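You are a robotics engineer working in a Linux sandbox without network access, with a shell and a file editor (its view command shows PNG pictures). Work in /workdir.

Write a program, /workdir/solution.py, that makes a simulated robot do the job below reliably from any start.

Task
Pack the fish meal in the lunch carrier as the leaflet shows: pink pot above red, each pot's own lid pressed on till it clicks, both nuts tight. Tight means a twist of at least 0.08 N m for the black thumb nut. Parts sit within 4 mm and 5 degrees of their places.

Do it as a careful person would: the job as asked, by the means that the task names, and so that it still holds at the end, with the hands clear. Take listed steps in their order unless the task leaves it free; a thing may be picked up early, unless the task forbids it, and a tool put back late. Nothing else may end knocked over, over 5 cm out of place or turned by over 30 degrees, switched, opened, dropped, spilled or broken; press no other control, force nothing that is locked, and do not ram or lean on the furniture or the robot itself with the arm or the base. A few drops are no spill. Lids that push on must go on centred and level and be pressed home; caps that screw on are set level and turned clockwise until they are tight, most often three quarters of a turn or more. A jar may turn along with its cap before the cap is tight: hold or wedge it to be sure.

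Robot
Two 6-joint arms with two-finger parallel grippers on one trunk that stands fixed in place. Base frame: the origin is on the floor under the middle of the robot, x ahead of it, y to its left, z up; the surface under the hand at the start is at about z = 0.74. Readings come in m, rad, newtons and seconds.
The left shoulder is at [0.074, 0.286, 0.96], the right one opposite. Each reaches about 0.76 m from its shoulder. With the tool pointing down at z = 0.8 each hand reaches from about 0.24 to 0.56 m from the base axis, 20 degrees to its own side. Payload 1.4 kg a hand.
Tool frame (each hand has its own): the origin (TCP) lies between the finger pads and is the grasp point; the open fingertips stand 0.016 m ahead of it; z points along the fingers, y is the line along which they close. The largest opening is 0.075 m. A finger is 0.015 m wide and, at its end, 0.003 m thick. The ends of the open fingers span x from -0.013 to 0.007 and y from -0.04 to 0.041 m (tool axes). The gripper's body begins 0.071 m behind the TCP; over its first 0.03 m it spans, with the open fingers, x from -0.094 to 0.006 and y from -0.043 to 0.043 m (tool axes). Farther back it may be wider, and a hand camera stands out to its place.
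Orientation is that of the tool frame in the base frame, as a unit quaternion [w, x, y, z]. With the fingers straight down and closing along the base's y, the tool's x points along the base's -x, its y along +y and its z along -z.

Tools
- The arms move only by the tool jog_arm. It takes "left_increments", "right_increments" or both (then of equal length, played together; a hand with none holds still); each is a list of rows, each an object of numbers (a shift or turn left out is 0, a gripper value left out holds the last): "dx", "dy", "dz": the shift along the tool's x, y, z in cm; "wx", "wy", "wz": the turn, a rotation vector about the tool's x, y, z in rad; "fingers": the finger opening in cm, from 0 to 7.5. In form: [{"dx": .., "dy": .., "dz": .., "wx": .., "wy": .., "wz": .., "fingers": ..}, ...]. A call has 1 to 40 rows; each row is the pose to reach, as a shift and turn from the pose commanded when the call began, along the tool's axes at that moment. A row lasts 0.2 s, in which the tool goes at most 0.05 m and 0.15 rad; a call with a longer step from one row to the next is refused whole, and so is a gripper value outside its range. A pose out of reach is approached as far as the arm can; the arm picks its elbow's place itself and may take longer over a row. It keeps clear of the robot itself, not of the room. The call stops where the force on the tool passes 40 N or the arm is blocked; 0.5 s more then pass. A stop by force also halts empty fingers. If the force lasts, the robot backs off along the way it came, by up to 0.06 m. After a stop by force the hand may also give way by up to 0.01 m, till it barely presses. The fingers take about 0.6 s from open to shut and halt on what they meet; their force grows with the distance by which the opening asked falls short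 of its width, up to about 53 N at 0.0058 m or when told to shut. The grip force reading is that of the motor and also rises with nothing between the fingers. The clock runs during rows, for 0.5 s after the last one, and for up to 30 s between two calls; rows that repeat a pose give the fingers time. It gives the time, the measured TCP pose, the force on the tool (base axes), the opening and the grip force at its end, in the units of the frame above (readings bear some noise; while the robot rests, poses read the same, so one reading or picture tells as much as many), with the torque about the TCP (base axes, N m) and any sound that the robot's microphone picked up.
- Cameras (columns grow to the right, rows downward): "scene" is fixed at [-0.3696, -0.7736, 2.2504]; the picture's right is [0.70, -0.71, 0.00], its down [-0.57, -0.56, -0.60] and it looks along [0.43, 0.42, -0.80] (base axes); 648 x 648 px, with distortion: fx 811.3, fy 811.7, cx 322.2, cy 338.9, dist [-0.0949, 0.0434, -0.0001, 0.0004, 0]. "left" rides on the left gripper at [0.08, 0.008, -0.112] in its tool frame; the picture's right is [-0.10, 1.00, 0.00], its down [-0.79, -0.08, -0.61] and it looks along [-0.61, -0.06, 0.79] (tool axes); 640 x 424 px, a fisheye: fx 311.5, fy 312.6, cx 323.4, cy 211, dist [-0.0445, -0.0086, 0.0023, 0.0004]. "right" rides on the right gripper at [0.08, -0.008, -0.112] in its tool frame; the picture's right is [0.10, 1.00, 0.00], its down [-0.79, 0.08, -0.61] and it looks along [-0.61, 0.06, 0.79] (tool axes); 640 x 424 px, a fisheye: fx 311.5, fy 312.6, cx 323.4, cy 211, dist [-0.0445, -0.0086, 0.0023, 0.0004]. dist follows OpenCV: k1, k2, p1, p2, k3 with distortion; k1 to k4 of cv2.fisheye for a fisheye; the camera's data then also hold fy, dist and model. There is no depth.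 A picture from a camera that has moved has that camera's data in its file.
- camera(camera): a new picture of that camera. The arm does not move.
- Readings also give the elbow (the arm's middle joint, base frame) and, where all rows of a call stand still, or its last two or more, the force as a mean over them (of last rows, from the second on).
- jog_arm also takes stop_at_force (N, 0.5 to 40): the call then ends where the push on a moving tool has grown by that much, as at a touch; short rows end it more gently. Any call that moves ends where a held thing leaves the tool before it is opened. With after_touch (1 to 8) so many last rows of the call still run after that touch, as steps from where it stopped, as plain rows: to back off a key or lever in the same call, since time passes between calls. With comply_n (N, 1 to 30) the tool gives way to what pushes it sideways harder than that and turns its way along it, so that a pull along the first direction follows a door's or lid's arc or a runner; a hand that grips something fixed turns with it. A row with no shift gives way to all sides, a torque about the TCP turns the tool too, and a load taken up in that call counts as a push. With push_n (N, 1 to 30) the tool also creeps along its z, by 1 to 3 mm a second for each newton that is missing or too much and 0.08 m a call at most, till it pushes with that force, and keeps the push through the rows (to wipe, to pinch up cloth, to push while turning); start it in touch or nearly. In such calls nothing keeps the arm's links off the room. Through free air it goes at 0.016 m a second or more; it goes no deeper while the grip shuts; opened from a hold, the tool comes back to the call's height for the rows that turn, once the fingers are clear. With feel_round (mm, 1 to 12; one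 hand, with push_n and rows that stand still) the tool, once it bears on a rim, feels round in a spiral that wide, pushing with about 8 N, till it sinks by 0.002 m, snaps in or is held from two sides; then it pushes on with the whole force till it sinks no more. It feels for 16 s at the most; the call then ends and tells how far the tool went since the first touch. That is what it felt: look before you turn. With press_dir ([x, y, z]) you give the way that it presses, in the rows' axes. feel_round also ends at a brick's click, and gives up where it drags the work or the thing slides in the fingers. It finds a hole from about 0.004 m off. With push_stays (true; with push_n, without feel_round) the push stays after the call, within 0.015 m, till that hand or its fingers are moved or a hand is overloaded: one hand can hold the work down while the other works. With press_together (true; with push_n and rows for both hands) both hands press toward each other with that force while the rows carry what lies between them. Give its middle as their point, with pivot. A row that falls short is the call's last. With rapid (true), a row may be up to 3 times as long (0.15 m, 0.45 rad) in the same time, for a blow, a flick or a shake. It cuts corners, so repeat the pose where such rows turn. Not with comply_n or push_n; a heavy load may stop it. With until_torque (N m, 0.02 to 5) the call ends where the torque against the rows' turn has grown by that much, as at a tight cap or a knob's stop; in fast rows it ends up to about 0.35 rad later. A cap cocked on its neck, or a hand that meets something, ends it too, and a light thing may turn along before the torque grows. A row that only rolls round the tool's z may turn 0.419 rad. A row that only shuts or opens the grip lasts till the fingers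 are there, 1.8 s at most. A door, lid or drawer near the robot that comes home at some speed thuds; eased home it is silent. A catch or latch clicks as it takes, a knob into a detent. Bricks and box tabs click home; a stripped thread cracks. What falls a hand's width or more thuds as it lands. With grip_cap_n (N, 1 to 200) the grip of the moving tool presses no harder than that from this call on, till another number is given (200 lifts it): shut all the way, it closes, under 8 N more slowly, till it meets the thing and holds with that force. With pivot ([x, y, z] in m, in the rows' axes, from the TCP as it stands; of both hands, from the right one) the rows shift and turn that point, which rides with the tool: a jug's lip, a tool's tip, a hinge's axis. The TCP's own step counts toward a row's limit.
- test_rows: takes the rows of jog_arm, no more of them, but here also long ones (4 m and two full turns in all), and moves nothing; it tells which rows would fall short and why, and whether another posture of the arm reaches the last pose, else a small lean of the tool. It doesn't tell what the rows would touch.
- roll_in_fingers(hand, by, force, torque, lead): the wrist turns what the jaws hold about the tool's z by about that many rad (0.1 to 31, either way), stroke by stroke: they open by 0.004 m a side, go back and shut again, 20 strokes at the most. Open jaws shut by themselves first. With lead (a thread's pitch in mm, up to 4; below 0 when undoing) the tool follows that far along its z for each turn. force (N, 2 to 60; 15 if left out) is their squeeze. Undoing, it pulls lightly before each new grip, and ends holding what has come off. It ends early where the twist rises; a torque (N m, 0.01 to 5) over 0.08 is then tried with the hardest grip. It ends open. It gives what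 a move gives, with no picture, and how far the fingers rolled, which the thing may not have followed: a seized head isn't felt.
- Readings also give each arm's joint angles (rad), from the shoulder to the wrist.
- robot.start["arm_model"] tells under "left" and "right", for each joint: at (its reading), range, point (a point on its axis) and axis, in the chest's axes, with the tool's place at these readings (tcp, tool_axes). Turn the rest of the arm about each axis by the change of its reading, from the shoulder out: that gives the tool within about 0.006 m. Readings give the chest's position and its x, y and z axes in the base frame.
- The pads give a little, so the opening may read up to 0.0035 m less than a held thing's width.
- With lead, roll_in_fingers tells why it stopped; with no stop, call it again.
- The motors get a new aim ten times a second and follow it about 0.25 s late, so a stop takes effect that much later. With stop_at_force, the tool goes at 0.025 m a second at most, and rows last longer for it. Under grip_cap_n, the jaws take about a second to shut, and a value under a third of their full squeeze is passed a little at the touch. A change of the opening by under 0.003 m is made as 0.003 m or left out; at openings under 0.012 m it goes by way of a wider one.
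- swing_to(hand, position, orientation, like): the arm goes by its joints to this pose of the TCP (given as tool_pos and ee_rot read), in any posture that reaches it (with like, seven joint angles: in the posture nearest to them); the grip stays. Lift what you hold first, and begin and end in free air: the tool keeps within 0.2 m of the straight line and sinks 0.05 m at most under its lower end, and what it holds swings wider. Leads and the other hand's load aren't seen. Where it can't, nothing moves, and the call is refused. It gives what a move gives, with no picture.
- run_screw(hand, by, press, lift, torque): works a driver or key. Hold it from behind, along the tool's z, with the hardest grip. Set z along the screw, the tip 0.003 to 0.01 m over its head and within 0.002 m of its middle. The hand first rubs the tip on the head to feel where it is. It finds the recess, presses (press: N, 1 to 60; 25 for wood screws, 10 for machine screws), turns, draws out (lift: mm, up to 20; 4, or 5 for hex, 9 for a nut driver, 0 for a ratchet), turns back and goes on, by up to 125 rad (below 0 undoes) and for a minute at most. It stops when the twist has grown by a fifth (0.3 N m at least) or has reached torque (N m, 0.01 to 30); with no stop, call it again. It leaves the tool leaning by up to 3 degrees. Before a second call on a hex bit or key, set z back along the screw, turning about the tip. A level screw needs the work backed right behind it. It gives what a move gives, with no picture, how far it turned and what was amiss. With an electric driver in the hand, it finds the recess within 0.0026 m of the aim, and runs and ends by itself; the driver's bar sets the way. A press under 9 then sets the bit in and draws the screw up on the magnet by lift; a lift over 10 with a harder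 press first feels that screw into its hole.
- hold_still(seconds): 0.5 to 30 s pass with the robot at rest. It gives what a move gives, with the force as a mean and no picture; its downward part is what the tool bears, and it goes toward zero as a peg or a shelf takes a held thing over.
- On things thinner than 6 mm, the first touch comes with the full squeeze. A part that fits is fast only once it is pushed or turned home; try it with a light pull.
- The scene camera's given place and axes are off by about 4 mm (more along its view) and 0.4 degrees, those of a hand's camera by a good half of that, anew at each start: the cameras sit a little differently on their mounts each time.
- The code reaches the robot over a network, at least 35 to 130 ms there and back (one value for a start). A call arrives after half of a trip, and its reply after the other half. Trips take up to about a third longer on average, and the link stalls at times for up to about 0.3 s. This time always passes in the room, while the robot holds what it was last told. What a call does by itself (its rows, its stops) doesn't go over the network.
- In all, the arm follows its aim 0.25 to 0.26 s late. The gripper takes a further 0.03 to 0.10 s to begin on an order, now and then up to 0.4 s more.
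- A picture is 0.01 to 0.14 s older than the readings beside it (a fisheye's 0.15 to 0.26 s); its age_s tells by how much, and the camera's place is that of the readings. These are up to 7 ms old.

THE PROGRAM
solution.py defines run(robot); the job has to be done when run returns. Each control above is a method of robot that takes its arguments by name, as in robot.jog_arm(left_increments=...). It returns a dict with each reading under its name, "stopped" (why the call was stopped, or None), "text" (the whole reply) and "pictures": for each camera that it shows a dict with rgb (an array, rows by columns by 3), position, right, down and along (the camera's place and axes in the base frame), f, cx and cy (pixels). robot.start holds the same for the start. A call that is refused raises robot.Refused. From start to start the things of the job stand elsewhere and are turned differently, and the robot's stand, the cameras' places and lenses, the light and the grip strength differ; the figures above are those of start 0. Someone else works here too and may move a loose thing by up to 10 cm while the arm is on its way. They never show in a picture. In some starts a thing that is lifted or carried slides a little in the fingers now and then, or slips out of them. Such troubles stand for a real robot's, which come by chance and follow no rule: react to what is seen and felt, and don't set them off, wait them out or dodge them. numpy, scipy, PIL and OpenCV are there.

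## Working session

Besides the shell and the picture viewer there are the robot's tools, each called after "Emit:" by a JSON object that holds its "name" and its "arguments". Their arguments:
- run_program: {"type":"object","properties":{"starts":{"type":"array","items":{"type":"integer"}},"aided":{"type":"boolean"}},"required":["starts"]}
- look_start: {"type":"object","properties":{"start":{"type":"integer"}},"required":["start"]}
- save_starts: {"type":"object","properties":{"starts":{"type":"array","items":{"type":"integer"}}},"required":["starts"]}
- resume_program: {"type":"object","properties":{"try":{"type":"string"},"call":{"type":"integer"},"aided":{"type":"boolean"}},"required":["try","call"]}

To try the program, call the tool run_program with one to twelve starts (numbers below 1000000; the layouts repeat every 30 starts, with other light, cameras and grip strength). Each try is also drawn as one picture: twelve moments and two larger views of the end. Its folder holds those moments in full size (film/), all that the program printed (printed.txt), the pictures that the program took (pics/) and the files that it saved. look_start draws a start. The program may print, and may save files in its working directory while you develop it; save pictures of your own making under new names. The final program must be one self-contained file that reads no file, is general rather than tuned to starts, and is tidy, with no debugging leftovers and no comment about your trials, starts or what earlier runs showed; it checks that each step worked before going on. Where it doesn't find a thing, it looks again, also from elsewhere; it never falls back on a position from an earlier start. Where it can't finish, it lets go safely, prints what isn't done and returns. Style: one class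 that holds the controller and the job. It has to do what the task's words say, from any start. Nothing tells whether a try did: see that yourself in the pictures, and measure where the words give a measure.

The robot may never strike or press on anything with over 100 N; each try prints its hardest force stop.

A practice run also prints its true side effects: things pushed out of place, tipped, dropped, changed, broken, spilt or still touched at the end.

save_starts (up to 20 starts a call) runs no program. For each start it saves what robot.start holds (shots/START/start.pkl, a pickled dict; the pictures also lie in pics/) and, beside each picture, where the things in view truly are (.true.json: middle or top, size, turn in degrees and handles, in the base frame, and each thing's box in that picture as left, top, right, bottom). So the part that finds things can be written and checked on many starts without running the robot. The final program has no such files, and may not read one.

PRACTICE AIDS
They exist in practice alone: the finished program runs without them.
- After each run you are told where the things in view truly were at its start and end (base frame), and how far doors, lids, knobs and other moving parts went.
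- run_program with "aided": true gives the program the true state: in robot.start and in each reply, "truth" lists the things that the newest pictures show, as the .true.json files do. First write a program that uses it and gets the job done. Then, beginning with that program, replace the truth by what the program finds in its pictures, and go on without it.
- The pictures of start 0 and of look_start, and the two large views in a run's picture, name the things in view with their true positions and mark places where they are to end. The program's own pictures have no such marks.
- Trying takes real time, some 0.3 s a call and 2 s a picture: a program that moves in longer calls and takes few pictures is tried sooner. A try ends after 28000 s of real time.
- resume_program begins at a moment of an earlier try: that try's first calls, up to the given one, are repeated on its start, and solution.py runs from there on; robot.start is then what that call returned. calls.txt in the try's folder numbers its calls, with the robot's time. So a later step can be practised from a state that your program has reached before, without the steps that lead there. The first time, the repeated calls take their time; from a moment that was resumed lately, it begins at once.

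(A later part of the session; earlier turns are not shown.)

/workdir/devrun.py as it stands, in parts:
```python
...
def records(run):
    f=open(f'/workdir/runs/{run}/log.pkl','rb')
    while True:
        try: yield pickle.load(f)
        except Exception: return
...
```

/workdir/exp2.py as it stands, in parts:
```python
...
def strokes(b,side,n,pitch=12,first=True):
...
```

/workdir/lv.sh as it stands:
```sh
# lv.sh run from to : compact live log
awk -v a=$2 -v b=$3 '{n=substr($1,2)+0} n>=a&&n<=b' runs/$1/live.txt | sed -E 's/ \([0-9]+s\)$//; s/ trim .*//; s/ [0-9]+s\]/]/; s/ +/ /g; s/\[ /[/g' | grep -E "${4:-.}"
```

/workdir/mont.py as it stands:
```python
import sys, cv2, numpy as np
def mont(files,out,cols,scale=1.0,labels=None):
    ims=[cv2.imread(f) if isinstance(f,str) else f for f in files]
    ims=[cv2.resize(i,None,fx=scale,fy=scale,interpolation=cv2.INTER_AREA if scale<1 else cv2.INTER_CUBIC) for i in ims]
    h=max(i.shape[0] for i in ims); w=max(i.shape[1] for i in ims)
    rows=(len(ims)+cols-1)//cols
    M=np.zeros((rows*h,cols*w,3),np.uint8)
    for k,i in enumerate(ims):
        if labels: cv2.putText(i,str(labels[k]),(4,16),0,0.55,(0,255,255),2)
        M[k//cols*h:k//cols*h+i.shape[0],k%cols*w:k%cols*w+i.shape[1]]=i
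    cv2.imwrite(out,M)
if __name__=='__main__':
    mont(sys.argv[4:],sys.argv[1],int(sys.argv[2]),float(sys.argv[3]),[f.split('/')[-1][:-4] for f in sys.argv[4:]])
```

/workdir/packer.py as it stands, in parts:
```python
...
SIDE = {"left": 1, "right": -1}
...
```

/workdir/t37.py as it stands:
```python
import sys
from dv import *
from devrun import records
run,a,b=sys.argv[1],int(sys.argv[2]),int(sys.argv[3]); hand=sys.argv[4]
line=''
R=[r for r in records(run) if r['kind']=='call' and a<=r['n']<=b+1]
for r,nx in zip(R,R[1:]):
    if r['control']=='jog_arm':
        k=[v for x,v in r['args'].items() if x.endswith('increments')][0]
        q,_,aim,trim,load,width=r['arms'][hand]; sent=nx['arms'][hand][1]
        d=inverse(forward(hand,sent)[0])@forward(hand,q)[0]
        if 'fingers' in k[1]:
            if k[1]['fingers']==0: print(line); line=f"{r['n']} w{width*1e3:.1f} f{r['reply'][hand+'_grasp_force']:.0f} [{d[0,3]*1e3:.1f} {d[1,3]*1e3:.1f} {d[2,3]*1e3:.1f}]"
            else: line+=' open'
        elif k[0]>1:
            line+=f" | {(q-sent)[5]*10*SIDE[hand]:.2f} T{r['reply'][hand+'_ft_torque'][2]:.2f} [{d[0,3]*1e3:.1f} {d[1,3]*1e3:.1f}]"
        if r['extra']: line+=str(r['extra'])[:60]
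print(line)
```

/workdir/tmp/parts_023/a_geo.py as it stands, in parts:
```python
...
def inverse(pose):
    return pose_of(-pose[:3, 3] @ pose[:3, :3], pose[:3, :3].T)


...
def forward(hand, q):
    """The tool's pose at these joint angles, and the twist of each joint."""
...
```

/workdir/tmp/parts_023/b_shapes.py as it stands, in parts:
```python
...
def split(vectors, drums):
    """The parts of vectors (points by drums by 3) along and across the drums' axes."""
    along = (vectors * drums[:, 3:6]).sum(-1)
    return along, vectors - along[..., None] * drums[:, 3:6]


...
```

View /workdir/runs/023_start17/film.png

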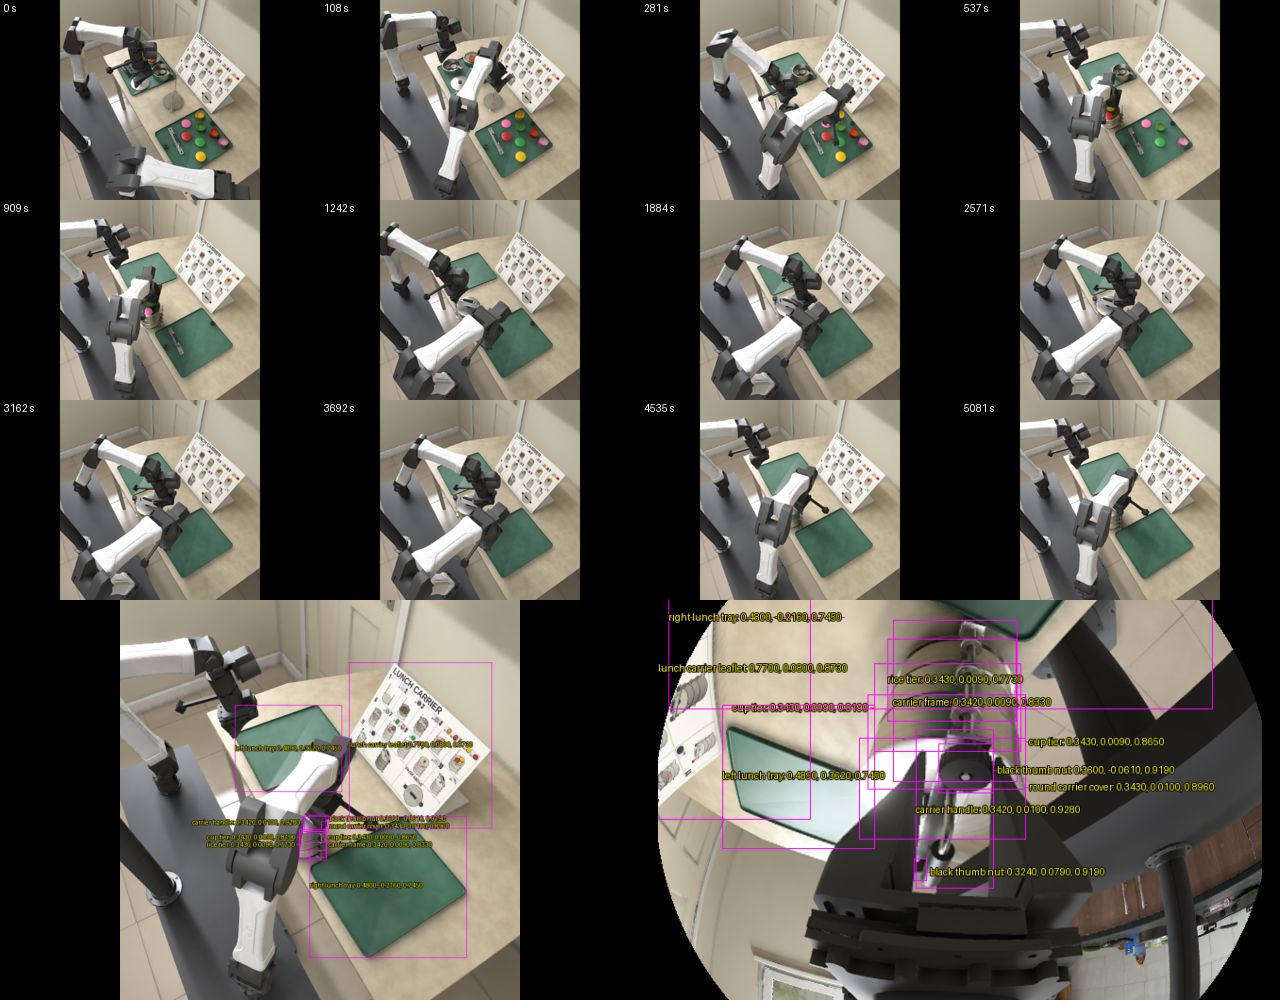

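```bash
cd /workdir && python3 t37.py 023_start17 1280 1420 left | cut -c1-200; echo; python3 t37.py 023_start17 1503 1900 left | cut -c1-200
```

```text
 | 0.11 T0.06 [0.2 -0.1] | 0.08 T0.05 [-0.4 -0.8] open | -0.01 T-0.05 [-0.5 0.7]
1284 w24.8 f15 [-0.9 0.5 -0.3] | 0.06 T0.06 [-1.0 0.6] | 0.08 T0.04 [-0.9 0.1] | 0.09 T0.03 [-0.9 -0.9] open | -0.08 T-0.07 [-0.7 1.5]
1290 w24.8 f15 [-1.2 1.1 -0.5] | 0.07 T0.04 [-0.7 0.8] | 0.10 T0.04 [-0.3 0.3] | 0.10 T0.03 [-0.7 -0.6] open | -0.01 T0.03 [-1.4 1.8]
1299 w24.8 f15 [-0.4 0.5 -0.7] | 0.02 T0.05 [-0.2 0.1] | 0.11 T0.04 [-0.3 -0.7] | 0.06 T0.03 [-0.5 -1.1] open | -0.08 T-0.02 [-0.2 2.6]
1305 w24.8 f16 [-1.5 0.4 0.3] | 0.09 T0.05 [-2.0 0.5] | 0.02 T0.06 [-1.9 0.2] | 0.07 T0.07 [-1.9 -0.7] open | -0.07 T-0.04 [-0.6 1.6]
1311 w24.8 f14 [-0.9 0.5 -0.3] | 0.10 T0.03 [-1.3 0.5] | 0.10 T0.02 [-1.2 -0.2] | 0.12 T0.03 [-1.4 -0.9] open | -0.09 T0.00 [-0.5 2.4]
1320 w24.8 f16 [-0.5 1.2 0.2] | 0.08 T0.08 [-0.5 0.8] | 0.02 T0.01 [-0.4 -0.1] | 0.08 T0.01 [-0.6 -1.2] open | -0.04 T-0.03 [-0.8 1.7]
1326 w24.8 f16 [-0.5 1.2 0.5] | 0.10 T0.08 [-0.1 0.8] | 0.02 T0.09 [0.0 -0.1] | 0.03 T0.07 [-0.1 -0.7] open | -0.04 T-0.04 [-0.5 2.4]
1332 w24.8 f16 [-0.8 1.4 -0.0] | 0.11 T0.06 [-0.5 0.7] | 0.06 T0.04 [-0.1 0.1] | 0.12 T0.02 [-0.8 -0.8] open | -0.08 T-0.02 [-2.2 2.8]
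1341 w24.8 f16 [-1.2 1.2 1.0] | 0.01 T0.05 [-0.6 0.7] | 0.11 T0.08 [-0.8 -0.4] | -0.00 T0.04 [-1.1 -1.4] open | -0.06 T-0.05 [-1.4 1.5]
1347 w24.6 f15 [-1.8 1.2 1.1] | 0.05 T0.06 [-1.7 0.6] | 0.08 T-0.01 [-1.4 -0.2] | 0.05 T0.06 [-1.8 -1.4] open | -0.10 T-0.03 [-1.4 2.5]
1353 w24.8 f15 [-1.5 1.5 -0.4] | 0.01 T0.06 [-1.7 0.7] | 0.05 T0.04 [-1.6 -0.0] | 0.10 T0.00 [-1.6 -1.4] open | -0.06 T-0.01 [-1.5 2.8]
1362 w24.6 f15 [-2.4 1.1 0.5] | 0.07 T0.05 [-2.2 0.6] | 0.04 T0.04 [-1.9 -0.1] | 0.05 T0.09 [-2.4 -1.1] open | -0.10 T-0.06 [-0.8 2.4]
1368 w24.8 f13 [-1.8 1.3 0.4] | 0.09 T0.06 [-1.6 0.6] | 0.02 T0.07 [-1.4 -0.0] | 0.08 T0.03 [-1.5 -0.9] open | -0.11 T-0.02 [-1.3 2.6]
1374 w24.8 f15 [-2.2 1.8 0.5] | -0.01 T0.03 [-1.7 1.3] | 0.01 T0.02 [-1.0 0.2] | 0.13 T0.05 [-0.9 -1.1] open | -0.11 T-0.04 [-1.7 3.0]
1383 w24.8 f13 [-1.8 1.1 0.1] | 0.20 T0.16 [-2.7 0.8] open | -0.13 T-0.01 [-1.6 2.9]
1390 w25.3 f14 [-1.4 1.3 0.5] | 0.17 T0.13 [-3.0 1.1] | 0.16 T0.20 [-1.6 0.7] | 0.17 T0.15 [-1.9 -0.6] open | -0.10 T-0.05 [-1.3 2.5]
1396 w25.3 f14 [-1.4 2.3 0.7] | 0.19 T0.21 [-3.2 2.0] open | -0.07 T0.00 [-1.7 3.0]
1403 w25.3 f15 [-1.8 1.5 -0.6] | 0.16 T0.16 [-3.5 0.7] | 0.25 T0.13 [-2.5 -0.1] open | -0.13 T-0.05 [-1.6 3.7]
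1411 w25.3 f14 [-1.7 1.3 0.0] | 0.18 T0.11 [-3.2 0.2] | 0.23 T0.17 [-2.0 0.3] open | 0.02 T0.01 [-0.5 1.5] open

 | -0.01 T0.05 [2.3 3.1] | -0.00 T0.03 [1.0 1.7] | -0.07 T-0.02 [-1.2 3.4] | -0.04 T0.04 [1.5 3.2] | 0.01 T0.03 [1.0 1.2] | -0.05 T-0.04 [-0.8 3.4]
1513 w25.3 f15 [-1.3 3.1 0.2] | 0.00 T0.04 [-0.7 3.3] | 0.04 T0.04 [-0.1 1.4] open | -0.08 T-0.04 [-1.8 2.9]
1518 w25.3 f15 [-1.6 2.8 -1.5] | 0.05 T0.03 [-1.0 2.1] | 0.05 T0.01 [0.2 2.0] open | -0.07 T0.02 [-3.0 3.1]
1523 w25.3 f13 [-2.4 2.6 -0.4] | 0.02 T0.06 [-1.7 3.6] | 0.05 T0.05 [-0.3 1.9] open | -0.11 T-0.02 [-2.2 4.6]
1531 w25.3 f15 [-2.0 4.1 -0.9] | 0.02 T0.10 [0.0 2.6] | 0.05 T0.01 [1.1 1.7] open | -0.12 T0.00 [-1.8 3.8]
1536 w25.1 f14 [-2.1 3.4 -0.1] | 0.04 T0.08 [-0.8 3.1] | 0.01 T0.04 [0.4 1.7] open | -0.06 T-0.02 [-1.1 3.0]
1541 w25.3 f14 [-1.4 3.3 -1.8] | 0.03 T0.03 [-0.5 2.9] | 0.01 T0.09 [1.1 1.7] open | -0.09 T-0.06 [-2.1 3.7]
1549 w25.3 f14 [-1.7 3.2 -0.8] | 0.03 T0.07 [-0.8 3.4] | 0.03 T0.09 [0.7 1.9] open | -0.03 T-0.04 [-2.0 3.2]
1554 w25.3 f15 [-1.5 3.5 -0.7] | 0.04 T0.01 [-0.2 3.1] | 0.07 T0.03 [1.0 1.8] open | -0.06 T-0.05 [-2.0 3.1]
1559 w25.3 f14 [-1.3 3.4 -0.7] | 0.02 T0.00 [-0.2 3.6] | 0.07 T0.03 [1.4 2.0] open | -0.07 T-0.04 [-2.6 3.4]
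1567 w25.1 f14 [-2.3 3.7 -1.1] | 0.08 T0.05 [-0.8 3.8] | 0.05 T0.05 [0.2 1.2] open | -0.11 T-0.01 [-2.3 2.9]
1572 w25.1 f14 [-1.2 3.7 -1.1] | 0.04 T0.06 [0.1 3.4] | 0.05 T0.05 [1.2 1.1] open | -0.09 T-0.06 [-2.7 2.3]
1577 w25.1 f15 [-2.1 3.1 -2.2] | 0.03 T0.02 [-1.1 2.8] | 0.05 T0.04 [-0.3 1.1] open | -0.06 T-0.06 [-2.4 3.7]
1585 w25.1 f15 [-0.7 2.6 0.1] | 0.00 T-0.02 [0.5 1.9] | 0.03 T0.07 [1.3 1.3] open | -0.08 T-0.04 [-2.2 3.9]
1590 w24.8 f14 [-2.8 2.9 -1.2] | 0.05 T0.05 [-1.7 2.4] | 0.06 T0.04 [-0.8 1.5] open | -0.11 T-0.03 [-2.8 3.3]
1595 w25.1 f15 [-2.5 3.3 0.4] | 0.02 T0.08 [-1.3 3.1] | 0.05 T0.03 [-0.1 1.5] open | -0.09 T-0.05 [-2.4 2.4]
1603 w24.8 f15 [-2.0 3.3 -0.6] | 0.01 T0.04 [-0.7 3.2] | 0.04 T0.06 [0.6 1.8] open | -0.09 T-0.06 [-2.0 3.1]
1608 w24.8 f15 [-1.8 3.3 -1.9] | 0.05 T0.07 [-0.3 3.2] | 0.04 T0.06 [0.8 1.8] open | -0.08 T-0.02 [-3.2 3.8]
1613 w24.8 f13 [-2.2 3.4 -1.3] | 0.04 T0.02 [-1.0 3.0] | 0.04 T0.07 [0.3 1.8] open | -0.07 T-0.02 [-3.3 3.2]
1621 w24.8 f15 [-2.1 3.5 -0.1] | 0.00 T0.04 [-0.9 2.7] | 0.06 T0.01 [0.0 1.5] open | -0.09 T-0.03 [-3.2 2.9]
1626 w24.8 f16 [-2.6 2.7 -0.4] | 0.01 T0.09 [-1.3 3.2] | 0.06 T0.02 [0.0 1.9] open | -0.12 T-0.05 [-2.1 4.2]
1631 w24.8 f14 [-1.8 2.9 0.2] | 0.07 T0.01 [-0.4 2.0] | 0.06 T0.07 [0.6 1.6] open | -0.07 T-0.08 [-3.6 3.4]
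1639 w24.8 f14 [-2.8 4.0 0.7] | 0.03 T0.04 [-1.4 2.7] | -0.01 T0.06 [0.3 2.9] open | -0.07 T-0.02 [-2.8 3.9]
1644 w24.8 f15 [-2.9 3.9 -2.8] | 0.08 T0.04 [-0.9 3.4] | 0.02 T0.06 [0.3 1.9] open | -0.06 T-0.03 [-2.7 3.5]
1649 w24.8 f15 [-2.4 3.9 -0.2] | -0.00 T0.05 [-1.2 4.6] | 0.08 T0.03 [0.8 2.6] open | -0.11 T-0.03 [-2.1 3.9]
1657 w24.8 f14 [-1.9 3.7 -0.5] | 0.07 T0.05 [-0.2 2.7] | 0.08 T0.06 [0.9 1.4] open | -0.11 T0.00 [-3.3 4.2]
1662 w24.8 f16 [-3.0 3.4 -2.4] | -0.01 T0.08 [-1.5 3.3] | 0.08 T0.04 [-0.4 1.3] open | -0.05 T-0.02 [-2.8 3.0]
1667 w24.8 f15 [-2.9 3.5 -0.2] | 0.07 T0.06 [-1.4 2.6] | 0.05 T0.04 [0.0 1.7] open | -0.12 T0.01 [-3.7 3.6]
1675 w24.8 f15 [-2.1 3.0 -2.0] | 0.05 T0.04 [-1.0 3.0] | 0.03 T0.05 [-0.2 1.1] open | -0.04 T-0.03 [-2.9 3.4]
1680 w24.8 f16 [-1.6 3.1 -0.0] | 0.04 T0.07 [-0.8 1.8] | 0.07 T0.04 [0.7 1.5] open | -0.08 T-0.04 [-4.3 3.4]
1685 w24.6 f15 [-3.9 2.9 -2.5] | 0.00 T0.06 [-2.7 3.2] | 0.05 T0.05 [-1.6 1.9] open | -0.06 T-0.03 [-4.3 3.9]
1693 w24.8 f15 [-3.0 2.8 -0.7] | 0.02 T0.04 [-2.1 2.5] | 0.02 T0.04 [-1.0 0.8] open | -0.06 T0.03 [-3.5 4.6]
1698 w24.8 f15 [-2.5 2.9 -0.8] | 0.03 T0.04 [-1.3 2.9] | 0.01 T0.05 [-0.4 1.2] open | -0.12 T-0.02 [-4.1 3.9]
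1703 w24.6 f15 [-3.9 2.8 -2.2] | 0.04 T0.03 [-3.1 3.2] | 0.09 T0.08 [-1.9 1.4] open | -0.09 T-0.05 [-3.1 4.3]
1711 w24.8 f15 [-2.8 3.0 0.4] | -0.03 T0.07 [-1.4 3.9] | 0.04 T0.03 [-0.3 2.6] open | -0.11 T0.01 [-3.2 4.4]
1716 w24.8 f14 [-3.5 4.0 -1.6] | 0.05 T0.10 [-1.8 4.1] | -0.00 T0.05 [-0.3 2.6] open | -0.09 T-0.03 [-4.1 4.8]
1721 w24.8 f17 [-3.0 3.3 -1.8] | 0.08 T0.05 [-1.4 3.4] | 0.18 T0.15 [0.4 2.6] open | -0.07 T-0.02 [-4.3 4.6]
1729 w24.6 f14 [-4.0 3.6 -2.2] | 0.08 T0.06 [-2.5 3.0] | 0.10 T0.07 [-1.5 1.6] open | -0.07 T-0.03 [-3.7 3.3]
1734 w24.8 f15 [-3.2 2.9 -2.6] | 0.13 T0.06 [-2.8 2.9] | 0.08 T0.10 [-1.1 1.7] open | -0.13 T-0.02 [-4.6 4.4]
1739 w24.8 f14 [-4.5 3.7 -2.4] | 0.09 T0.10 [-2.8 3.1] | 0.14 T0.06 [-1.4 1.7] open | -0.07 T-0.03 [-4.0 3.8]
1747 w24.8 f15 [-3.0 3.6 -1.3] | 0.09 T0.04 [-2.3 2.9] | 0.13 T0.06 [-1.3 1.1] open | -0.08 T-0.04 [-3.4 4.9]
1752 w24.8 f14 [-3.5 2.7 -2.5] | 0.07 T0.05 [-3.4 2.7] | 0.11 T0.08 [-1.6 1.1] open | -0.12 T-0.02 [-3.8 4.1]
1757 w24.6 f14 [-4.8 2.6 -1.9] | 0.10 T0.08 [-3.1 3.3] | 0.03 T0.06 [-1.6 1.6] open | -0.06 T-0.05 [-4.2 3.6]
1765 w24.6 f14 [-4.0 3.4 -2.1] | 0.08 T0.06 [-2.6 3.5] | 0.09 T0.11 [-0.6 0.9] open | -0.11 T-0.02 [-4.4 3.9]
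1770 w24.6 f13 [-3.9 3.9 -1.0] | 0.03 T0.08 [-2.2 3.4] | 0.12 T0.08 [-0.8 1.0] open | -0.10 T-0.01 [-4.0 3.8]
1775 w24.8 f14 [-3.8 3.2 -2.5] | 0.07 T0.09 [-2.7 2.9] | 0.08 T0.08 [-0.8 0.9] open | -0.09 T-0.03 [-4.1 4.8]
1783 w24.8 f14 [-3.0 3.5 0.2] | 0.04 T0.12 [-1.7 4.0] | 0.04 T0.06 [-0.9 2.2] open | -0.15 T0.01 [-4.2 4.6]
1788 w24.8 f15 [-4.6 3.4 -2.5] | 0.07 T0.04 [-3.4 3.8] | 0.11 T0.10 [-1.5 2.4] open | -0.11 T-0.02 [-4.1 5.0]
1793 w24.8 f15 [-3.2 3.9 -2.0] | 0.09 T0.15 [-2.7 3.7] | 0.08 T0.08 [-1.2 2.5] open | -0.11 T-0.02 [-4.5 4.7]
1801 w24.8 f13 [-4.2 3.1 -2.6] | 0.05 T0.08 [-3.4 2.2] | 0.09 T0.05 [-2.4 0.9] open | -0.09 T-0.01 [-3.3 5.1]
1806 w24.6 f14 [-4.0 3.2 -2.3] | 0.05 T0.04 [-3.3 3.1] | 0.09 T0.09 [-1.8 1.6] open | -0.11 T-0.04 [-4.5 5.0]
1811 w24.6 f14 [-4.7 3.1 -3.4] | 0.06 T0.06 [-3.5 3.4] | 0.10 T0.09 [-1.9 1.8] open | -0.15 T-0.05 [-4.5 5.7]
1819 w24.6 f15 [-4.9 3.2 -1.1] | 0.08 T0.07 [-2.4 3.3] | 0.05 T0.10 [-1.2 1.7] open | -0.09 T-0.04 [-4.2 4.3]
1824 w24.8 f14 [-4.9 4.3 -3.5] | 0.05 T0.03 [-4.1 3.8] | 0.07 T0.11 [-1.4 2.0] open | -0.15 T-0.02 [-4.8 5.6]
1829 w24.6 f15 [-4.5 4.0 -2.6] | 0.04 T0.16 [-2.7 4.1] | 0.06 T0.16 [-1.5 2.1] open | -0.14 T-0.05 [-4.8 5.5]
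1837 w24.6 f15 [-5.1 3.6 -2.3] | 0.08 T0.12 [-3.1 3.6] | 0.07 T0.15 [-2.0 1.8] open | -0.10 T-0.06 [-4.2 5.2]
1842 w24.6 f15 [-4.3 3.8 -1.0] | 0.07 T0.08 [-3.1 3.7] | 0.04 T0.12 [-1.6 1.8] open | -0.10 T-0.03 [-4.0 5.8]
1847 w24.8 f14 [-4.4 3.8 -1.8] | 0.08 T0.09 [-3.1 4.1] | 0.07 T0.17 [-1.6 2.3] open | -0.16 T-0.01 [-4.1 5.5]
1855 w24.6 f15 [-5.0 3.2 -1.9] | 0.10 T0.13 [-3.6 4.1] | 0.03 T0.14 [-2.3 1.8] open | -0.07 T-0.03 [-3.2 5.1]
1860 w24.8 f16 [-4.5 3.6 -3.2] | 0.07 T0.10 [-3.4 4.2] | 0.12 T0.08 [-2.4 2.9] open | 0.00 T-0.03 [0.0 0.0] open | -0.02 T-0.01 [-1.0 0.8] | -0.02 T-0.01 [-0.1 0.6] open | 0.03 T0.03 [1.4 -0.7] | 0.03
1888 w24.8 f15 [-0.0 -0.2 0.1] | 0.12 T0.06 [-3.0 -0.3] | 0.19 T0.15 [-3.4 -1.1] open | -0.03 T-0.06 [-1.5 -0.1]
1896 w24.8 f13 [-0.4 -0.3 -0.9] | 0.14 T0.07 [-3.1 -0.1] | 0.08 T0.08 [-3.4 -1.1] open | -0.05 T-0.03 [-0.3 0.7]
```

```bash
cd /workdir && cat t39.py; python3 t39.py 023_start17 1489 1900 'nut|frame' | cut -c1-200 | head -60
```

```text
"""truth track of any things by regex over all shots"""
from rp import *
import sys,re
run,a,b,pat=sys.argv[1],int(sys.argv[2]),int(sys.argv[3]),sys.argv[4]; last={}
for r in records(run):
    if r['kind']=='shot' and a<=r['n']<=b:
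        out=[]
        for t in r['shot'][5]:
            if re.search(pat,t['name']):
                key=(t['name'],tuple(np.round(np.array(t['centre'])*1e3).astype(int)),t.get('tilt'),t.get('turn'))
                if key not in last: last[key]=1; out.append('%s %s t%s y%s'%(key[0][-10:],list(map(int,key[1])),key[2],key[3]))
        if out: print(r['n'],'#%d'%r['shot'][1],'; '.join(out))
1489 #328 rier frame [327, 19, 833] t0 yNone;  thumb nut [372, -37, 925] t0 yNone;  thumb nut [282, 75, 919] t0 yNone
1528 #333  thumb nut [371, -37, 925] t0 yNone
1546 #335  thumb nut [372, -37, 924] t0 yNone
1582 #339  thumb nut [372, -38, 923] t0 yNone;  thumb nut [283, 75, 919] t0 yNone
1600 #341  thumb nut [372, -37, 923] t0 yNone
1618 #343  thumb nut [372, -37, 922] t0 yNone
1636 #345 rier frame [328, 19, 833] t0 yNone;  thumb nut [373, -37, 922] t0 yNone
1654 #347  thumb nut [373, -37, 921] t0 yNone
1690 #351  thumb nut [373, -37, 920] t0 yNone
1708 #353  thumb nut [374, -37, 920] t0 yNone
1726 #355 rier frame [329, 19, 833] t0 yNone;  thumb nut [375, -36, 919] t0 yNone;  thumb nut [283, 74, 919] t0 yNone
1762 #359  thumb nut [376, -36, 919] t0 yNone
1780 #361 rier frame [329, 20, 833] t0 yNone
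1798 #363  thumb nut [376, -35, 919] t0 yNone
1816 #365 rier frame [330, 20, 833] t0 yNone;  thumb nut [377, -34, 919] t0 yNone;  thumb nut [282, 74, 919] t0 yNone
1834 #367  thumb nut [378, -34, 919] t0 yNone
1852 #369 rier frame [331, 20, 833] t0 yNone;  thumb nut [379, -33, 919] t0 yNone
1870 #371 rier frame [331, 21, 833] t0 yNone;  thumb nut [380, -32, 919] t0 yNone
```

```bash
cd /workdir && cat > t48.py <<'E'
"""per tightening: forward J6 lag, back lag, x drift"""
import sys,glob
from dv import *
from devrun import records
for run in sorted(glob.glob('runs/%s_*'%sys.argv[1])):
    run=run[5:]; R=list(records(run)); S=[r for r in R if r['kind']=='step']; C=[r for r in R if r['kind']=='call']
    for s,e in zip(S,S[1:]):
        if 'tighten' not in s['name']: continue
        cs=[r for r in C if s['n']<r['n']<=e['n']+1]; strokes=[]; cur=None; hand=None
        for r,nx in zip(cs,cs[1:]):
            if r['control']=='swing_to' and strokes: break
            if r['control']!='jog_arm': continue
            (key,k),=[(x,v) for x,v in r['args'].items() if x.endswith('increments')]; h=key.split('_')[0]
            q,_,aim,trim,load,width=r['arms'][h]; sent=nx['arms'][h][1]; lag=(q-sent)[5]*10*SIDE[h]
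            d=inverse(forward(h,sent)[0])@forward(h,q)[0]
            if 'fingers' in k[1]:
                if k[1]['fingers']==0: cur=dict(f=[],b=None,w=width,open=False,d=d[:3,3],F=r['reply'][h+'_grasp_force']); strokes.append(cur); hand=h
                elif cur: cur['open']=True
            elif cur and k[0]>1:
                if not cur['open']: cur['f'].append(lag)
                elif cur['b'] is None: cur['b']=lag; cur['db']=d[:3,3]
        if len(strokes)<8: continue
        f0=np.median([x for t in strokes[2:8] for x in t['f']]); b0=np.mean([t['b'] for t in strokes[:5]]); b1=np.mean([t['b'] for t in strokes[-7:-1] if t['b'] is not None])
        n=len(strokes); fl=np.array([x for t in strokes[n//3:2*n//3] for x in t['f']])
        dd=np.mean([t['db'] for t in strokes[-5:-1] if t['b'] is not None],0)-np.mean([t['db'] for t in strokes[:4]],0)
        print(run[4:],hand[0],n,'F%.0f f0 %.2f mid %.2f sd %.3f b %.2f>%.2f'%(np.mean([t['F'] for t in strokes]),f0,np.median(fl),fl.std(),b0,b1),'drift',dd*1e3,'last',' '.join('/'.join('%.0f'%(100*(x-f0)) for x in t['f']) for t in strokes[-6:]))
E
python3 t48.py 023; python3 t48.py 022
```

```text
start14 l 39 F14 f0 0.08 mid 0.07 sd 0.030 b -0.03>-0.04 drift [-0.1 -2.   1.1] last -2/-1 3/15 -3/-4 19 19 20
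start14 l 23 F14 f0 0.07 mid 0.08 sd 0.027 b -0.05>-0.06 drift [ 0.3 -0.9  0.2] last 5/-0/-7/-3 -3/0/-5/-2 4/1/-8/-1 -3/14 20 5/0/-7
start15 l 27 F16 f0 0.06 mid 0.06 sd 0.035 b -0.03>-0.03 drift [ 0.4  0.7 -0.4] last 3/2/-2 5/-3/-4 2/1/-0 8/23 19 25
start15 l 38 F16 f0 0.07 mid 0.05 sd 0.026 b -0.03>-0.07 drift [-1.5  0.7 -0.6] last -1/-5 1/-2 -4/-1 2/19 13 15
start16 l 29 F15 f0 0.05 mid 0.08 sd 0.036 b -0.05>-0.01 drift [ 1.9 -0.2 -0.2] last 8/4/11 12/9/11 13/9/7 12/18 16 17
start17 l 29 F15 f0 0.09 mid 0.08 sd 0.036 b -0.06>-0.11 drift [-1.3  2.1  0.6] last -9/-7/5 11 8/7/8 10 7/16 9/15
start17 l 59 F15 f0 0.03 mid 0.05 sd 0.043 b -0.09>-0.12 drift [-1.7  1.8 -1.1] last 0/3 5/4 4/0 5/4 7/0 4/9
start18 l 31 F15 f0 0.11 mid 0.12 sd 0.030 b 0.00>0.04 drift [-0.5 -0.6  0.6] last 2/4/4 3/2/3 5/3/7 9/11/21 27 19
start18 l 39 F16 f0 0.12 mid 0.12 sd 0.027 b 0.02>-0.02 drift [ 1.8  2.2 -1.8] last 1/-3 -4/1 3/5 28 22 23
start19 l 31 F14 f0 0.08 mid 0.07 sd 0.031 b -0.04>-0.04 drift [-0.  -0.2 -0.6] last 1/-2/-4 0/-0/-9 -1/3/6 2/10 23 17
start19 l 38 F15 f0 0.09 mid 0.08 sd 0.022 b -0.05>-0.02 drift [ 0.2  1.3 -0.3] last -1/-1 2/0 8/2 2/18 23 16
start31 l 38 F14 f0 0.04 mid 0.04 sd 0.029 b -0.05>-0.09 drift [-2.2 -1.4 -0.4] last -4/-5 -4/0 -3/-1 4/20 18 13
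start31 l 26 F14 f0 0.01 mid 0.02 sd 0.031 b -0.10>-0.09 drift [-0.5 -0.   0.9] last 3/3/0 -0/-6/2 5/-0/-3 -3/7/24 18 13
start35 l 26 F15 f0 0.04 mid 0.04 sd 0.032 b -0.06>-0.08 drift [-0.9 -1.3  1.1] last -5/-4/2 4/-6/-0 -6/0/-7 -4/7/21 12 18
start35 l 41 F15 f0 0.04 mid 0.04 sd 0.026 b -0.06>-0.05 drift [ 1.9 -1.   0.5] last -2/11 17 5/2 11/34 22 19
start62 l 27 F15 f0 0.08 mid 0.05 sd 0.038 b -0.04>-0.11 drift [-2.4  1.2  0.1] last -10/-5/-5 -8/-4/-5 -7/-10/-10 10 6/13 12
start62 l 39 F15 f0 0.03 mid 0.05 sd 0.026 b -0.09>-0.03 drift [-0.3 -2.2 -0. ] last 2/3 5/1 4/9 28 24 21
start69 l 24 F14 f0 0.07 mid 0.03 sd 0.044 b -0.01>-0.09 drift [-0.1  2.8 -0.6] last -11/-7/-10/-4 -9/-11/-14/-7 -14/-9/9 9 2/-5/-1/4 -1/-22/-7
start69 l 32 F15 f0 0.06 mid 0.07 sd 0.019 b -0.06>0.01 drift [-0.6 -2.8  2.2] last 2/4/2 -0/2/4 1/3/7 16 17 13
start10 l 26 F16 f0 0.10 mid 0.08 sd 0.029 b -0.01>-0.00 drift [ 1.6  0.6 -0.3] last -5/-2/-1 -2/-5/2 2/2/3 0/-0/14 16 17
start10 l 31 F15 f0 0.10 mid 0.10 sd 0.035 b -0.03>0.01 drift [ 0.  -0.7 -0.3] last -3/2/0 2/4/1 -0/-0/-1 0/10/19 14 10/10/30
start11 l 32 F14 f0 0.02 mid 0.02 sd 0.027 b -0.04>-0.09 drift [ 0.3 -0.2 -1.5] last 1/0/1 -4/-2/0 2/8/-0 18 19 17
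start11 r 21 F14 f0 0.06 mid 0.08 sd 0.027 b -0.05>-0.07 drift [-1.   1.6  1.6] last 2/6/0/-5 -2/-2/1/2 -5/-1/1/11 14 7/8/12 14
start4 l 26 F15 f0 0.05 mid 0.04 sd 0.027 b -0.07>-0.08 drift [-1.1  0.5  0.2] last -5/-2/-1 1/1/-1 -4/4/0 0/-2/11 11 11
start4 l 38 F15 f0 0.05 mid 0.06 sd 0.028 b -0.04>-0.01 drift [-0.7 -2.2 -1.6] last 2/-2 -0/1 -2/4 3/18 12 13
start5 l 27 F15 f0 0.04 mid 0.05 sd 0.029 b -0.06>-0.03 drift [ 0.7  0.  -2.1] last 3/-0/-3 0/2/2 1/-1/0 22 16 14
start6 l 31 F14 f0 0.07 mid 0.08 sd 0.028 b -0.01>-0.02 drift [-0.6 -0.2 -1.1] last 1/5/1 2/3/-4 5/3/2 -2/19 7/12 8/10/29
start6 l 38 F17 f0 0.09 mid 0.09 sd 0.029 b -0.00>0.00 drift [ 2.9  0.6 -0.4] last 3/-5 -1/2 4/-1 2/14 13 10/11
start7 l 26 F16 f0 0.08 mid 0.09 sd 0.037 b -0.04>0.01 drift [ 1.3 -0.5  0.2] last 7/-3/4 3/1/1 -5/4/1 6/1/27 23 26
start7 l 39 F16 f0 0.09 mid 0.08 sd 0.031 b -0.02>-0.05 drift [-2.   0.1 -1.9] last -3/-7 -2/-8 -4/6 14 13 13
start8 l 26 F17 f0 0.05 mid 0.07 sd 0.033 b -0.04>-0.07 drift [0.8 0.4 1.6] last -1/-3/3 2/1/-2 -1/-3/-1 1/-1/16 12 19
start8 l 38 F17 f0 0.05 mid 0.06 sd 0.035 b -0.07>-0.07 drift [1.6 3.  1.9] last 0/2 0/4 -3/-1 11/23 17 18
```

```bash
cd /workdir && sh lv.sh 023_start16 1020 1340 'STEP|plan|look|Trying|grip' | cut -c1-230 | head -90
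```

```text
[1023] look l #251 cover sup 0.50 moved [-0.4 -0.6 -0. ] -2.0 z 886.5 tilt 0.3 || T [1.2 0.7 1. ] tilt 0
[1023] STEP 19 fit_part handle real 1819
[1026] plan handle right [278. -229.] cost 1.3 pitch -5 hd 90 -> 123
[1029] look r #253 handle sup 0.44 moved [-0.2 0.5 -0.1] -0.2 z 743.6 tilt 1.7 || T [0.8 1. 0.1] tilt 0
[1031] look r #254 handle sup 0.47 moved [0.1 -0. 0.5] -0.1 z 744.0 tilt 1.4 || T [1. 1.3 0.5] tilt 0
[1036] look r #255 handle sup 0.46 moved [-0.3 0.2 0. ] 0.0 z 744.1 tilt 1.6 || T [0.8 1.5 0.6] tilt 0
[1037] grip 13.1 force 50.1
[1039] look r #256 - sup 0.42 | held 0.42 [0.2 -0.1 -0.3] [0.2 0.3 -0.1] tilt 1.5
[1042] look r #257 frame sup 0.30 moved [0.8 3. 0.9] 1.3 z 743.3 tilt 0.2 | held 0.30 [0.1 -0.3 0.3] [1. 0.2 0.1] tilt 0.7 miss [-1.1 -4.3 38.6] side 6.6 || T [2.3 3.2 3.8] tilt 0 rel [0.5 -1.7 -1.4] htilt 1
[1048] look r #259 frame sup 0.31 moved [1.8 -1.2 -0.5] 1.5 z 742.7 tilt 0.2 | held 0.28 [-0.1 0.2 0.3] [-0.1 -0.3 -0. ] tilt 0.2 miss [-1.9 -1.1 32.6] side 4.0 || T [4.4 2.7 3.2] tilt 0 rel [-0.7 -1.7 -0.4] htilt 1
[1059] look r #261 frame sup 0.32 moved [-4.3 5. 1.3] -1.3 z 744.0 tilt 2.0 | held 0.29 [0.2 -0. -0.1] [-0.3 0. 0.2] tilt 0.1 miss [0. 1.3 27.8] side 2.5 || T [2.1 4.9 4.5] tilt 0 rel [1.2 -2.1 -1.2] htilt 1
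[1066] look r #263 frame sup 0.33 moved [1.8 -2.8 0.4] 0.4 z 744.4 tilt 0.5 | held 0.29 [0. 0. -0.] [-0.1 0. -0.2] tilt 0.1 miss [0.6 -1. 23. ] side 1.2 || T [2.5 4. 4.9] tilt 0 rel [0.4 -2.6 -3. ] htilt 1
[1070] look r #265 frame sup 0.31 moved [1.6 -0.8 -0.7] -0.5 z 743.7 tilt 0.2 | held 0.29 [-0.1 -0.2 0.1] [0.4 0.1 0.1] tilt 0.6 miss [0.7 -0.6 24.5] side 1.3 || T [3.1 3.8 4.2] tilt 0 rel [-0.8 -1.6 -2.5] htilt 2
[1076] look r #267 frame sup 0.31 moved [1.4 0.8 -0.8] 0.6 z 742.8 tilt 0.5 | held 0.28 [-0. 0. 0.3] [-0. -0.2 0.1] tilt 0.4 miss [-0.9 1.3 24.6] side 1.9 || T [4.4 3.9 3.3] tilt 0 rel [-1.3 -2.5 -1.4] htilt 1
[1083] look r #269 frame sup 0.31 moved [-3.1 0.3 1. ] -0.5 z 743.8 tilt 1.2 | held 0.27 [0.1 0.1 -0.1] [-0.2 -0.1 0. ] tilt 0.2 miss [-1.2 0.7 23.7] side 1.6 || T [3.3 3.7 4.3] tilt 0 rel [0.5 -3.4 -2.3] htilt 1
[1095] look r #271 frame sup 0.32 moved [2. -2.1 -0.1] -0.6 z 743.7 tilt 0.5 | held 0.31 [0.5 0.3 -1.7] [-0.6 2.8 -0.7] tilt 3.1 miss [0.6 -0. 15.6] side 0.9 || T [4.5 2.4 4.2] tilt 0 rel [-1.2 -1.3 -1.4] htilt 3
[1101] look r #273 frame sup 0.30 moved [0.7 1.5 1.2] 1.4 z 744.9 tilt 0.4 | held 0.28 [-0. -0.1 0.1] [0.1 0. 0.1] tilt 0.4 miss [0.4 -0.9 29.8] side 2.6 || T [4.3 3.6 5.4] tilt 0 rel [-1.6 -1.6 -2.2] htilt 0
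[1106] look r #275 frame sup 0.31 moved [-1.3 -0.1 -0.1] -0.6 z 744.8 tilt 0.4 | held 0.30 [-0.1 0.1 0.3] [-0.3 -0.2 0.2] tilt 0.4 miss [0.4 0.5 31.1] side 1.4 || T [3.3 3.5 5.3] tilt 0 rel [-1.3 -1.2 -1.9] htilt 0
[1112] look r #277 frame sup 0.31 moved [0.3 -0.3 -0.7] 0.2 z 744.0 tilt 0.6 | held 0.29 [0.2 -0.1 -0.4] [0.2 0.2 -0. ] tilt 0.2 miss [-1.6 0.2 27.3] side 1.9 || T [4.1 3.2 4.5] tilt 0 rel [-2. -0.5 -0.7] htilt 0
[1121] look r #279 frame sup 0.32 moved [0.2 -1. -0.2] -0.4 z 743.9 tilt 0.3 | held 0.30 [-0.1 0.1 0.1] [0. -0. 0.] tilt 0.2 miss [0.9 0.2 25. ] side 1.4 || T [4. 2.6 4.4] tilt 0 rel [-0.8 -1. -1. ] htilt 0
[1125] look r #281 frame sup 0.31 moved [0.8 1.6 -0.3] -0.1 z 743.6 tilt 0.4 | held 0.30 [-0.1 -0. -0. ] [-0.3 0.1 -0. ] tilt 0.2 miss [1.5 -1.1 24.5] side 1.9 || T [3.9 4. 4.1] tilt 0 rel [-1. -1.5 -0.5] htilt 0
[1131] look r #283 frame sup 0.31 moved [-2.3 -0.2 0.9] 0.1 z 744.5 tilt 0.5 | held 0.30 [-0. 0. 0.] [-0.1 0. 0.1] tilt 0.2 miss [-0.1 -0.1 23.7] side 0.1 || T [2.8 4. 5. ] tilt 0 rel [-0.3 -1.4 -1.3] htilt 0
[1142] look r #285 frame sup 0.30 moved [1.5 1.9 -1.4] 1.0 z 743.0 tilt 1.1 | held 0.30 [0.8 0.2 0.1] [0.2 1.2 -0. ] tilt 1.4 miss [0.4 0.5 17.8] side 2.5 || T [4.1 4.3 3.5] tilt 0 rel [-1.5 -2.1 -1.2] htilt 2
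[1147] look r #287 frame sup 0.32 moved [-0.6 -3.3 2.2] -1.3 z 745.3 tilt 0.7 | held 0.30 [0.2 -0.3 -0.1] [0.2 0.1 0.2] tilt 0.6 miss [-1.3 -0.1 29. ] side 2.3 || T [4. 2.6 5.8] tilt 0 rel [-0.1 -1.2 -2. ] htilt 1
[1154] look r #289 frame sup 0.31 moved [1. 0.2 0.6] -0.1 z 745.9 tilt 0.1 | held 0.31 [-0. 0.1 -0.1] [-0.2 0.1 -0.1] tilt 0.2 miss [1.3 -1.9 32.2] side 2.3 || T [4. 3.2 6.4] tilt 0 rel [-0.7 -1.8 -2.8] htilt 0
[1158] look r #291 frame sup 0.31 moved [-0.7 -0.2 -1. ] 0.1 z 744.9 tilt 0.4 | held 0.29 [-0.1 -0.2 0.2] [0.6 -0.1 0.1] tilt 0.5 miss [0.6 -0.9 29.2] side 1.2 || T [4. 2.8 5.4] tilt 0 rel [-0.8 -1.1 -1.8] htilt 0
[1164] look r #293 frame sup 0.30 moved [1.8 0.9 -1.2] -0.3 z 743.7 tilt 0.7 | held 0.31 [0.1 0.2 0. ] [-0.4 0. -0. ] tilt 0.6 miss [1. -0.6 26.5] side 1.4 || T [4.8 2.7 4.2] tilt 0 rel [-1.1 -1.4 -1.5] htilt 1
[1170] look r #295 frame sup 0.31 moved [-1.4 0.6 1.5] 0.2 z 745.2 tilt 0.2 | held 0.30 [-0.1 -0. 0. ] [0.1 -0.1 0. ] tilt 0.2 miss [2.1 -2.7 22.9] side 3.5 || T [3.9 4. 5.7] tilt 0 rel [-0.8 -2.1 -2.1] htilt 0
[1181] look r #297 frame sup 0.30 moved [-1.5 -0.7 -0.5] 0.3 z 744.7 tilt 0.8 | held 0.30 [0.1 -0.1 0.2] [0.2 -0.1 0.1] tilt 0.2 miss [0.6 -0.8 23.7] side 1.1 || T [3.3 3. 5.2] tilt 0 rel [-0.3 -1.5 -2.3] htilt 1
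[1192] look r #299 frame sup 0.30 moved [1. -0.7 -3.4] -0.0 z 741.3 tilt 0.8 | held 0.29 [0.4 0.8 -0.4] [-1.6 1. -0.1] tilt 1.6 miss [0.5 -0.9 19.8] side 1.0 || T [4.5 2.6 1.8] tilt 0 rel [-1.1 -1.5 0.8] htilt 1
[1197] look r #301 frame sup 0.32 moved [0.4 -0. 4.5] -0.0 z 745.7 tilt 0.2 | held 0.30 [-0. -0.2 0.1] [0.2 0.2 0. ] tilt 0.4 miss [0.9 -1.7 25.2] side 1.9 || T [4. 2.8 6.2] tilt 0 rel [-0.6 -1.6 -2.8] htilt 0
[1203] look r #303 frame sup 0.31 moved [-1.6 2.3 0. ] -0.1 z 745.8 tilt 0.4 | held 0.30 [-0.2 0. 0.4] [-0. -0.3 0.1] tilt 0.4 miss [-0. 0.9 30.4] side 1.2 || T [2.5 4.8 6.2] tilt 0 rel [-0.5 -1.6 -3.6] htilt 0
[1208] look r #305 frame sup 0.31 moved [0.6 -0.9 -1.7] 0.2 z 744.1 tilt 0.6 | held 0.30 [0. -0.4 -0. ] [0.7 0.1 0.1] tilt 1.0 miss [-1.7 2.8 28.6] side 3.3 || T [3.5 3.7 4.6] tilt 0 rel [-1.2 -1. -1.4] htilt 1
[1215] look r #307 frame sup 0.32 moved [1. -1.3 0.7] -0.4 z 744.8 tilt 0.3 | held 0.31 [0.1 0.1 -0.1] [0.2 0.2 0. ] tilt 0.3 miss [-1.1 1.6 24.9] side 2.0 || T [4. 2.8 5.3] tilt 0 rel [-0.9 -0.6 -2.1] htilt 0
[1227] look r #309 frame sup 0.32 moved [-1.5 3.3 -0.9] -0.2 z 743.8 tilt 1.4 | held 0.31 [1.9 0.9 -1.8] [-1.9 2.8 -0.9] tilt 3.4 miss [0.9 -0.6 16.2] side 1.1 || T [3.3 4.3 4.3] tilt 0 rel [-0.3 -2.4 -0.8] htilt 3
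[1232] look r #311 frame sup 0.33 moved [1.5 -2.7 1.8] 0.5 z 745.6 tilt 0.3 | held 0.31 [-0.2 -0.2 0.8] [0.6 -0.2 0.2] tilt 0.4 miss [-2.3 -0.4 27.4] side 3.2 || T [3.9 3.4 6.1] tilt 0 rel [-0.9 -0.8 -1.6] htilt 1
[1240] look r #313 frame sup 0.32 moved [-0.3 -2.7 -0.9] -0.3 z 744.7 tilt 0.4 | held 0.33 [0. 0.3 0.1] [-0.4 -0.1 0. ] tilt 0.6 miss [1.1 -1.9 33.3] side 2.2 || T [4. 1. 5.2] tilt 0 rel [-0.1 0.2 -1.7] htilt 0
[1246] look r #315 frame sup 0.32 moved [0.1 2.9 0.6] 0.5 z 745.3 tilt 0.5 | held 0.30 [-0.1 -0. 0.3] [-0.1 -0.1 0.1] tilt 0.1 miss [1.3 -4.3 26.2] side 4.7 || T [4. 3.5 5.8] tilt 0 rel [-1. -1.7 -2.8] htilt 0
[1258] look r #317 frame sup 0.33 moved [0.7 0.8 0.1] 0.4 z 745.4 tilt 0.3 | held 0.34 [0.1 -0.1 -0.1] [0.1 -0. 0.1] tilt 0.2 miss [2.3 -4.3 22.6] side 4.9 || T [3.7 4.4 5.9] tilt 0 rel [-1.1 -1.5 -2.4] htilt 0
[1265] look r #319 frame sup 0.33 moved [-0.8 -0.4 -1.1] -0.2 z 744.3 tilt 0.3 | held 0.31 [-0. 0. 0.1] [-0.2 0. 0. ] tilt 0.3 miss [2.6 -3.1 24.1] side 4.1 || T [2.9 4.5 4.8] tilt 0 rel [-0.7 -1.8 -1.9] htilt 0
[1270] look r #321 frame sup 0.32 moved [-0.1 -0.7 0.7] -0.3 z 744.9 tilt 0.3 | held 0.32 [-0. -0. 0.1] [0.1 0. -0. ] tilt 0.2 miss [0.5 -1.7 22.6] side 2.0 || T [3.3 4. 5.4] tilt 0 rel [-0.5 -1.2 -2.4] htilt 1
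[1278] look r #323 frame sup 0.33 moved [0.7 -0.6 -0.4] -0.1 z 744.6 tilt 0.6 | held 0.31 [0.1 -0. -0. ] [0.1 0. 0.1] tilt 0.2 miss [-0.4 -0.1 24. ] side 0.7 || T [4.8 2.5 5.1] tilt 0 rel [-0.6 -0.5 -2. ] htilt 1
[1289] look r #325 frame sup 0.32 moved [-0.4 -0. -0.1] -0.4 z 744.5 tilt 0.6 | held 0.28 [-0. 0. -0.1] [-0.2 -0. -0.1] tilt 0.6 miss [3.5 -1.7 18.1] side 4.2 || T [4.5 2.7 5. ] tilt 0 rel [-0.7 -1.1 -2.9] htilt 1
[1294] look r #327 frame sup 0.31 moved [-0.3 1.7 0.5] 0.9 z 744.9 tilt 0.4 | held 0.30 [0. -0. -0.] [0.1 0. -0. ] tilt 1.1 miss [1.5 -3. 28.6] side 3.7 || T [3.6 4. 5.4] tilt 0 rel [-1. -1.3 -2.4] htilt 1
[1301] look r #329 frame sup 0.32 moved [-0.9 -0.6 0.6] -0.3 z 745.5 tilt 0.4 | held 0.29 [-0. -0.1 0.1] [0.2 -0. 0.1] tilt 0.3 miss [-1.7 2.7 30.7] side 3.2 || T [3. 3.8 6. ] tilt 0 rel [-0. -1.7 -2.3] htilt 0
[1305] look r #331 frame sup 0.30 moved [1.3 -0.1 -2.8] -0.1 z 742.8 tilt 0.2 | held 0.30 [-0. -0.1 -0.2] [0.3 0.2 0.1] tilt 0.5 miss [-1.1 2.4 31.1] side 2.6 || T [3.3 3.7 3.3] tilt 0 rel [-0.6 -0.9 0.1] htilt 0
[1310] look r #333 frame sup 0.32 moved [-0.7 -0.1 2.7] -0.1 z 745.5 tilt 0.4 | held 0.32 [-0.2 0.2 0.2] [-0.3 -0.2 0.1] tilt 0.4 miss [-2.6 2.8 22.2] side 3.8 || T [3.5 3.7 6. ] tilt 0 rel [-0.9 -1.3 -2.8] htilt 0
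[1314] look r #335 frame sup 0.31 moved [0.7 3.3 -1.4] -0.2 z 744.2 tilt 1.3 | held 0.32 [0.1 0.1 -0.1] [-0.2 0.1 -0.1] tilt 0.4 miss [-1.8 3.1 24.2] side 3.7 || T [3.7 4.9 4.6] tilt 0 rel [-0.6 -2.9 -0.8] htilt 0
[1325] look r #337 frame sup 0.30 moved [1.6 -2.4 -2.8] 0.3 z 741.4 tilt 0.5 | held 0.29 [-0.1 -0. 0.2] [0.2 -0.2 -0. ] tilt 0.8 miss [0. 2.6 21.2] side 2.7 || T [4.7 4.1 1.9] tilt 0 rel [-0.6 -2.3 1.2] htilt 1
[1330] look r #339 frame sup 0.32 moved [-0.7 -2.1 3. ] -0.3 z 744.3 tilt 0.5 | held 0.31 [0. -0. -0.3] [-0.1 0.1 0.1] tilt 0.6 miss [-2.5 1.6 31.1] side 3.0 || T [4.4 1.8 4.8] tilt 0 rel [-1.4 -0.1 -1.9] htilt 0
[1330] Trying again: the handle does not go in
[1333] look r #341 - sup 0.45 | held 0.45 [0.2 0.2 -0.4] [-0.4 -0. -0.4] tilt 0.7
```

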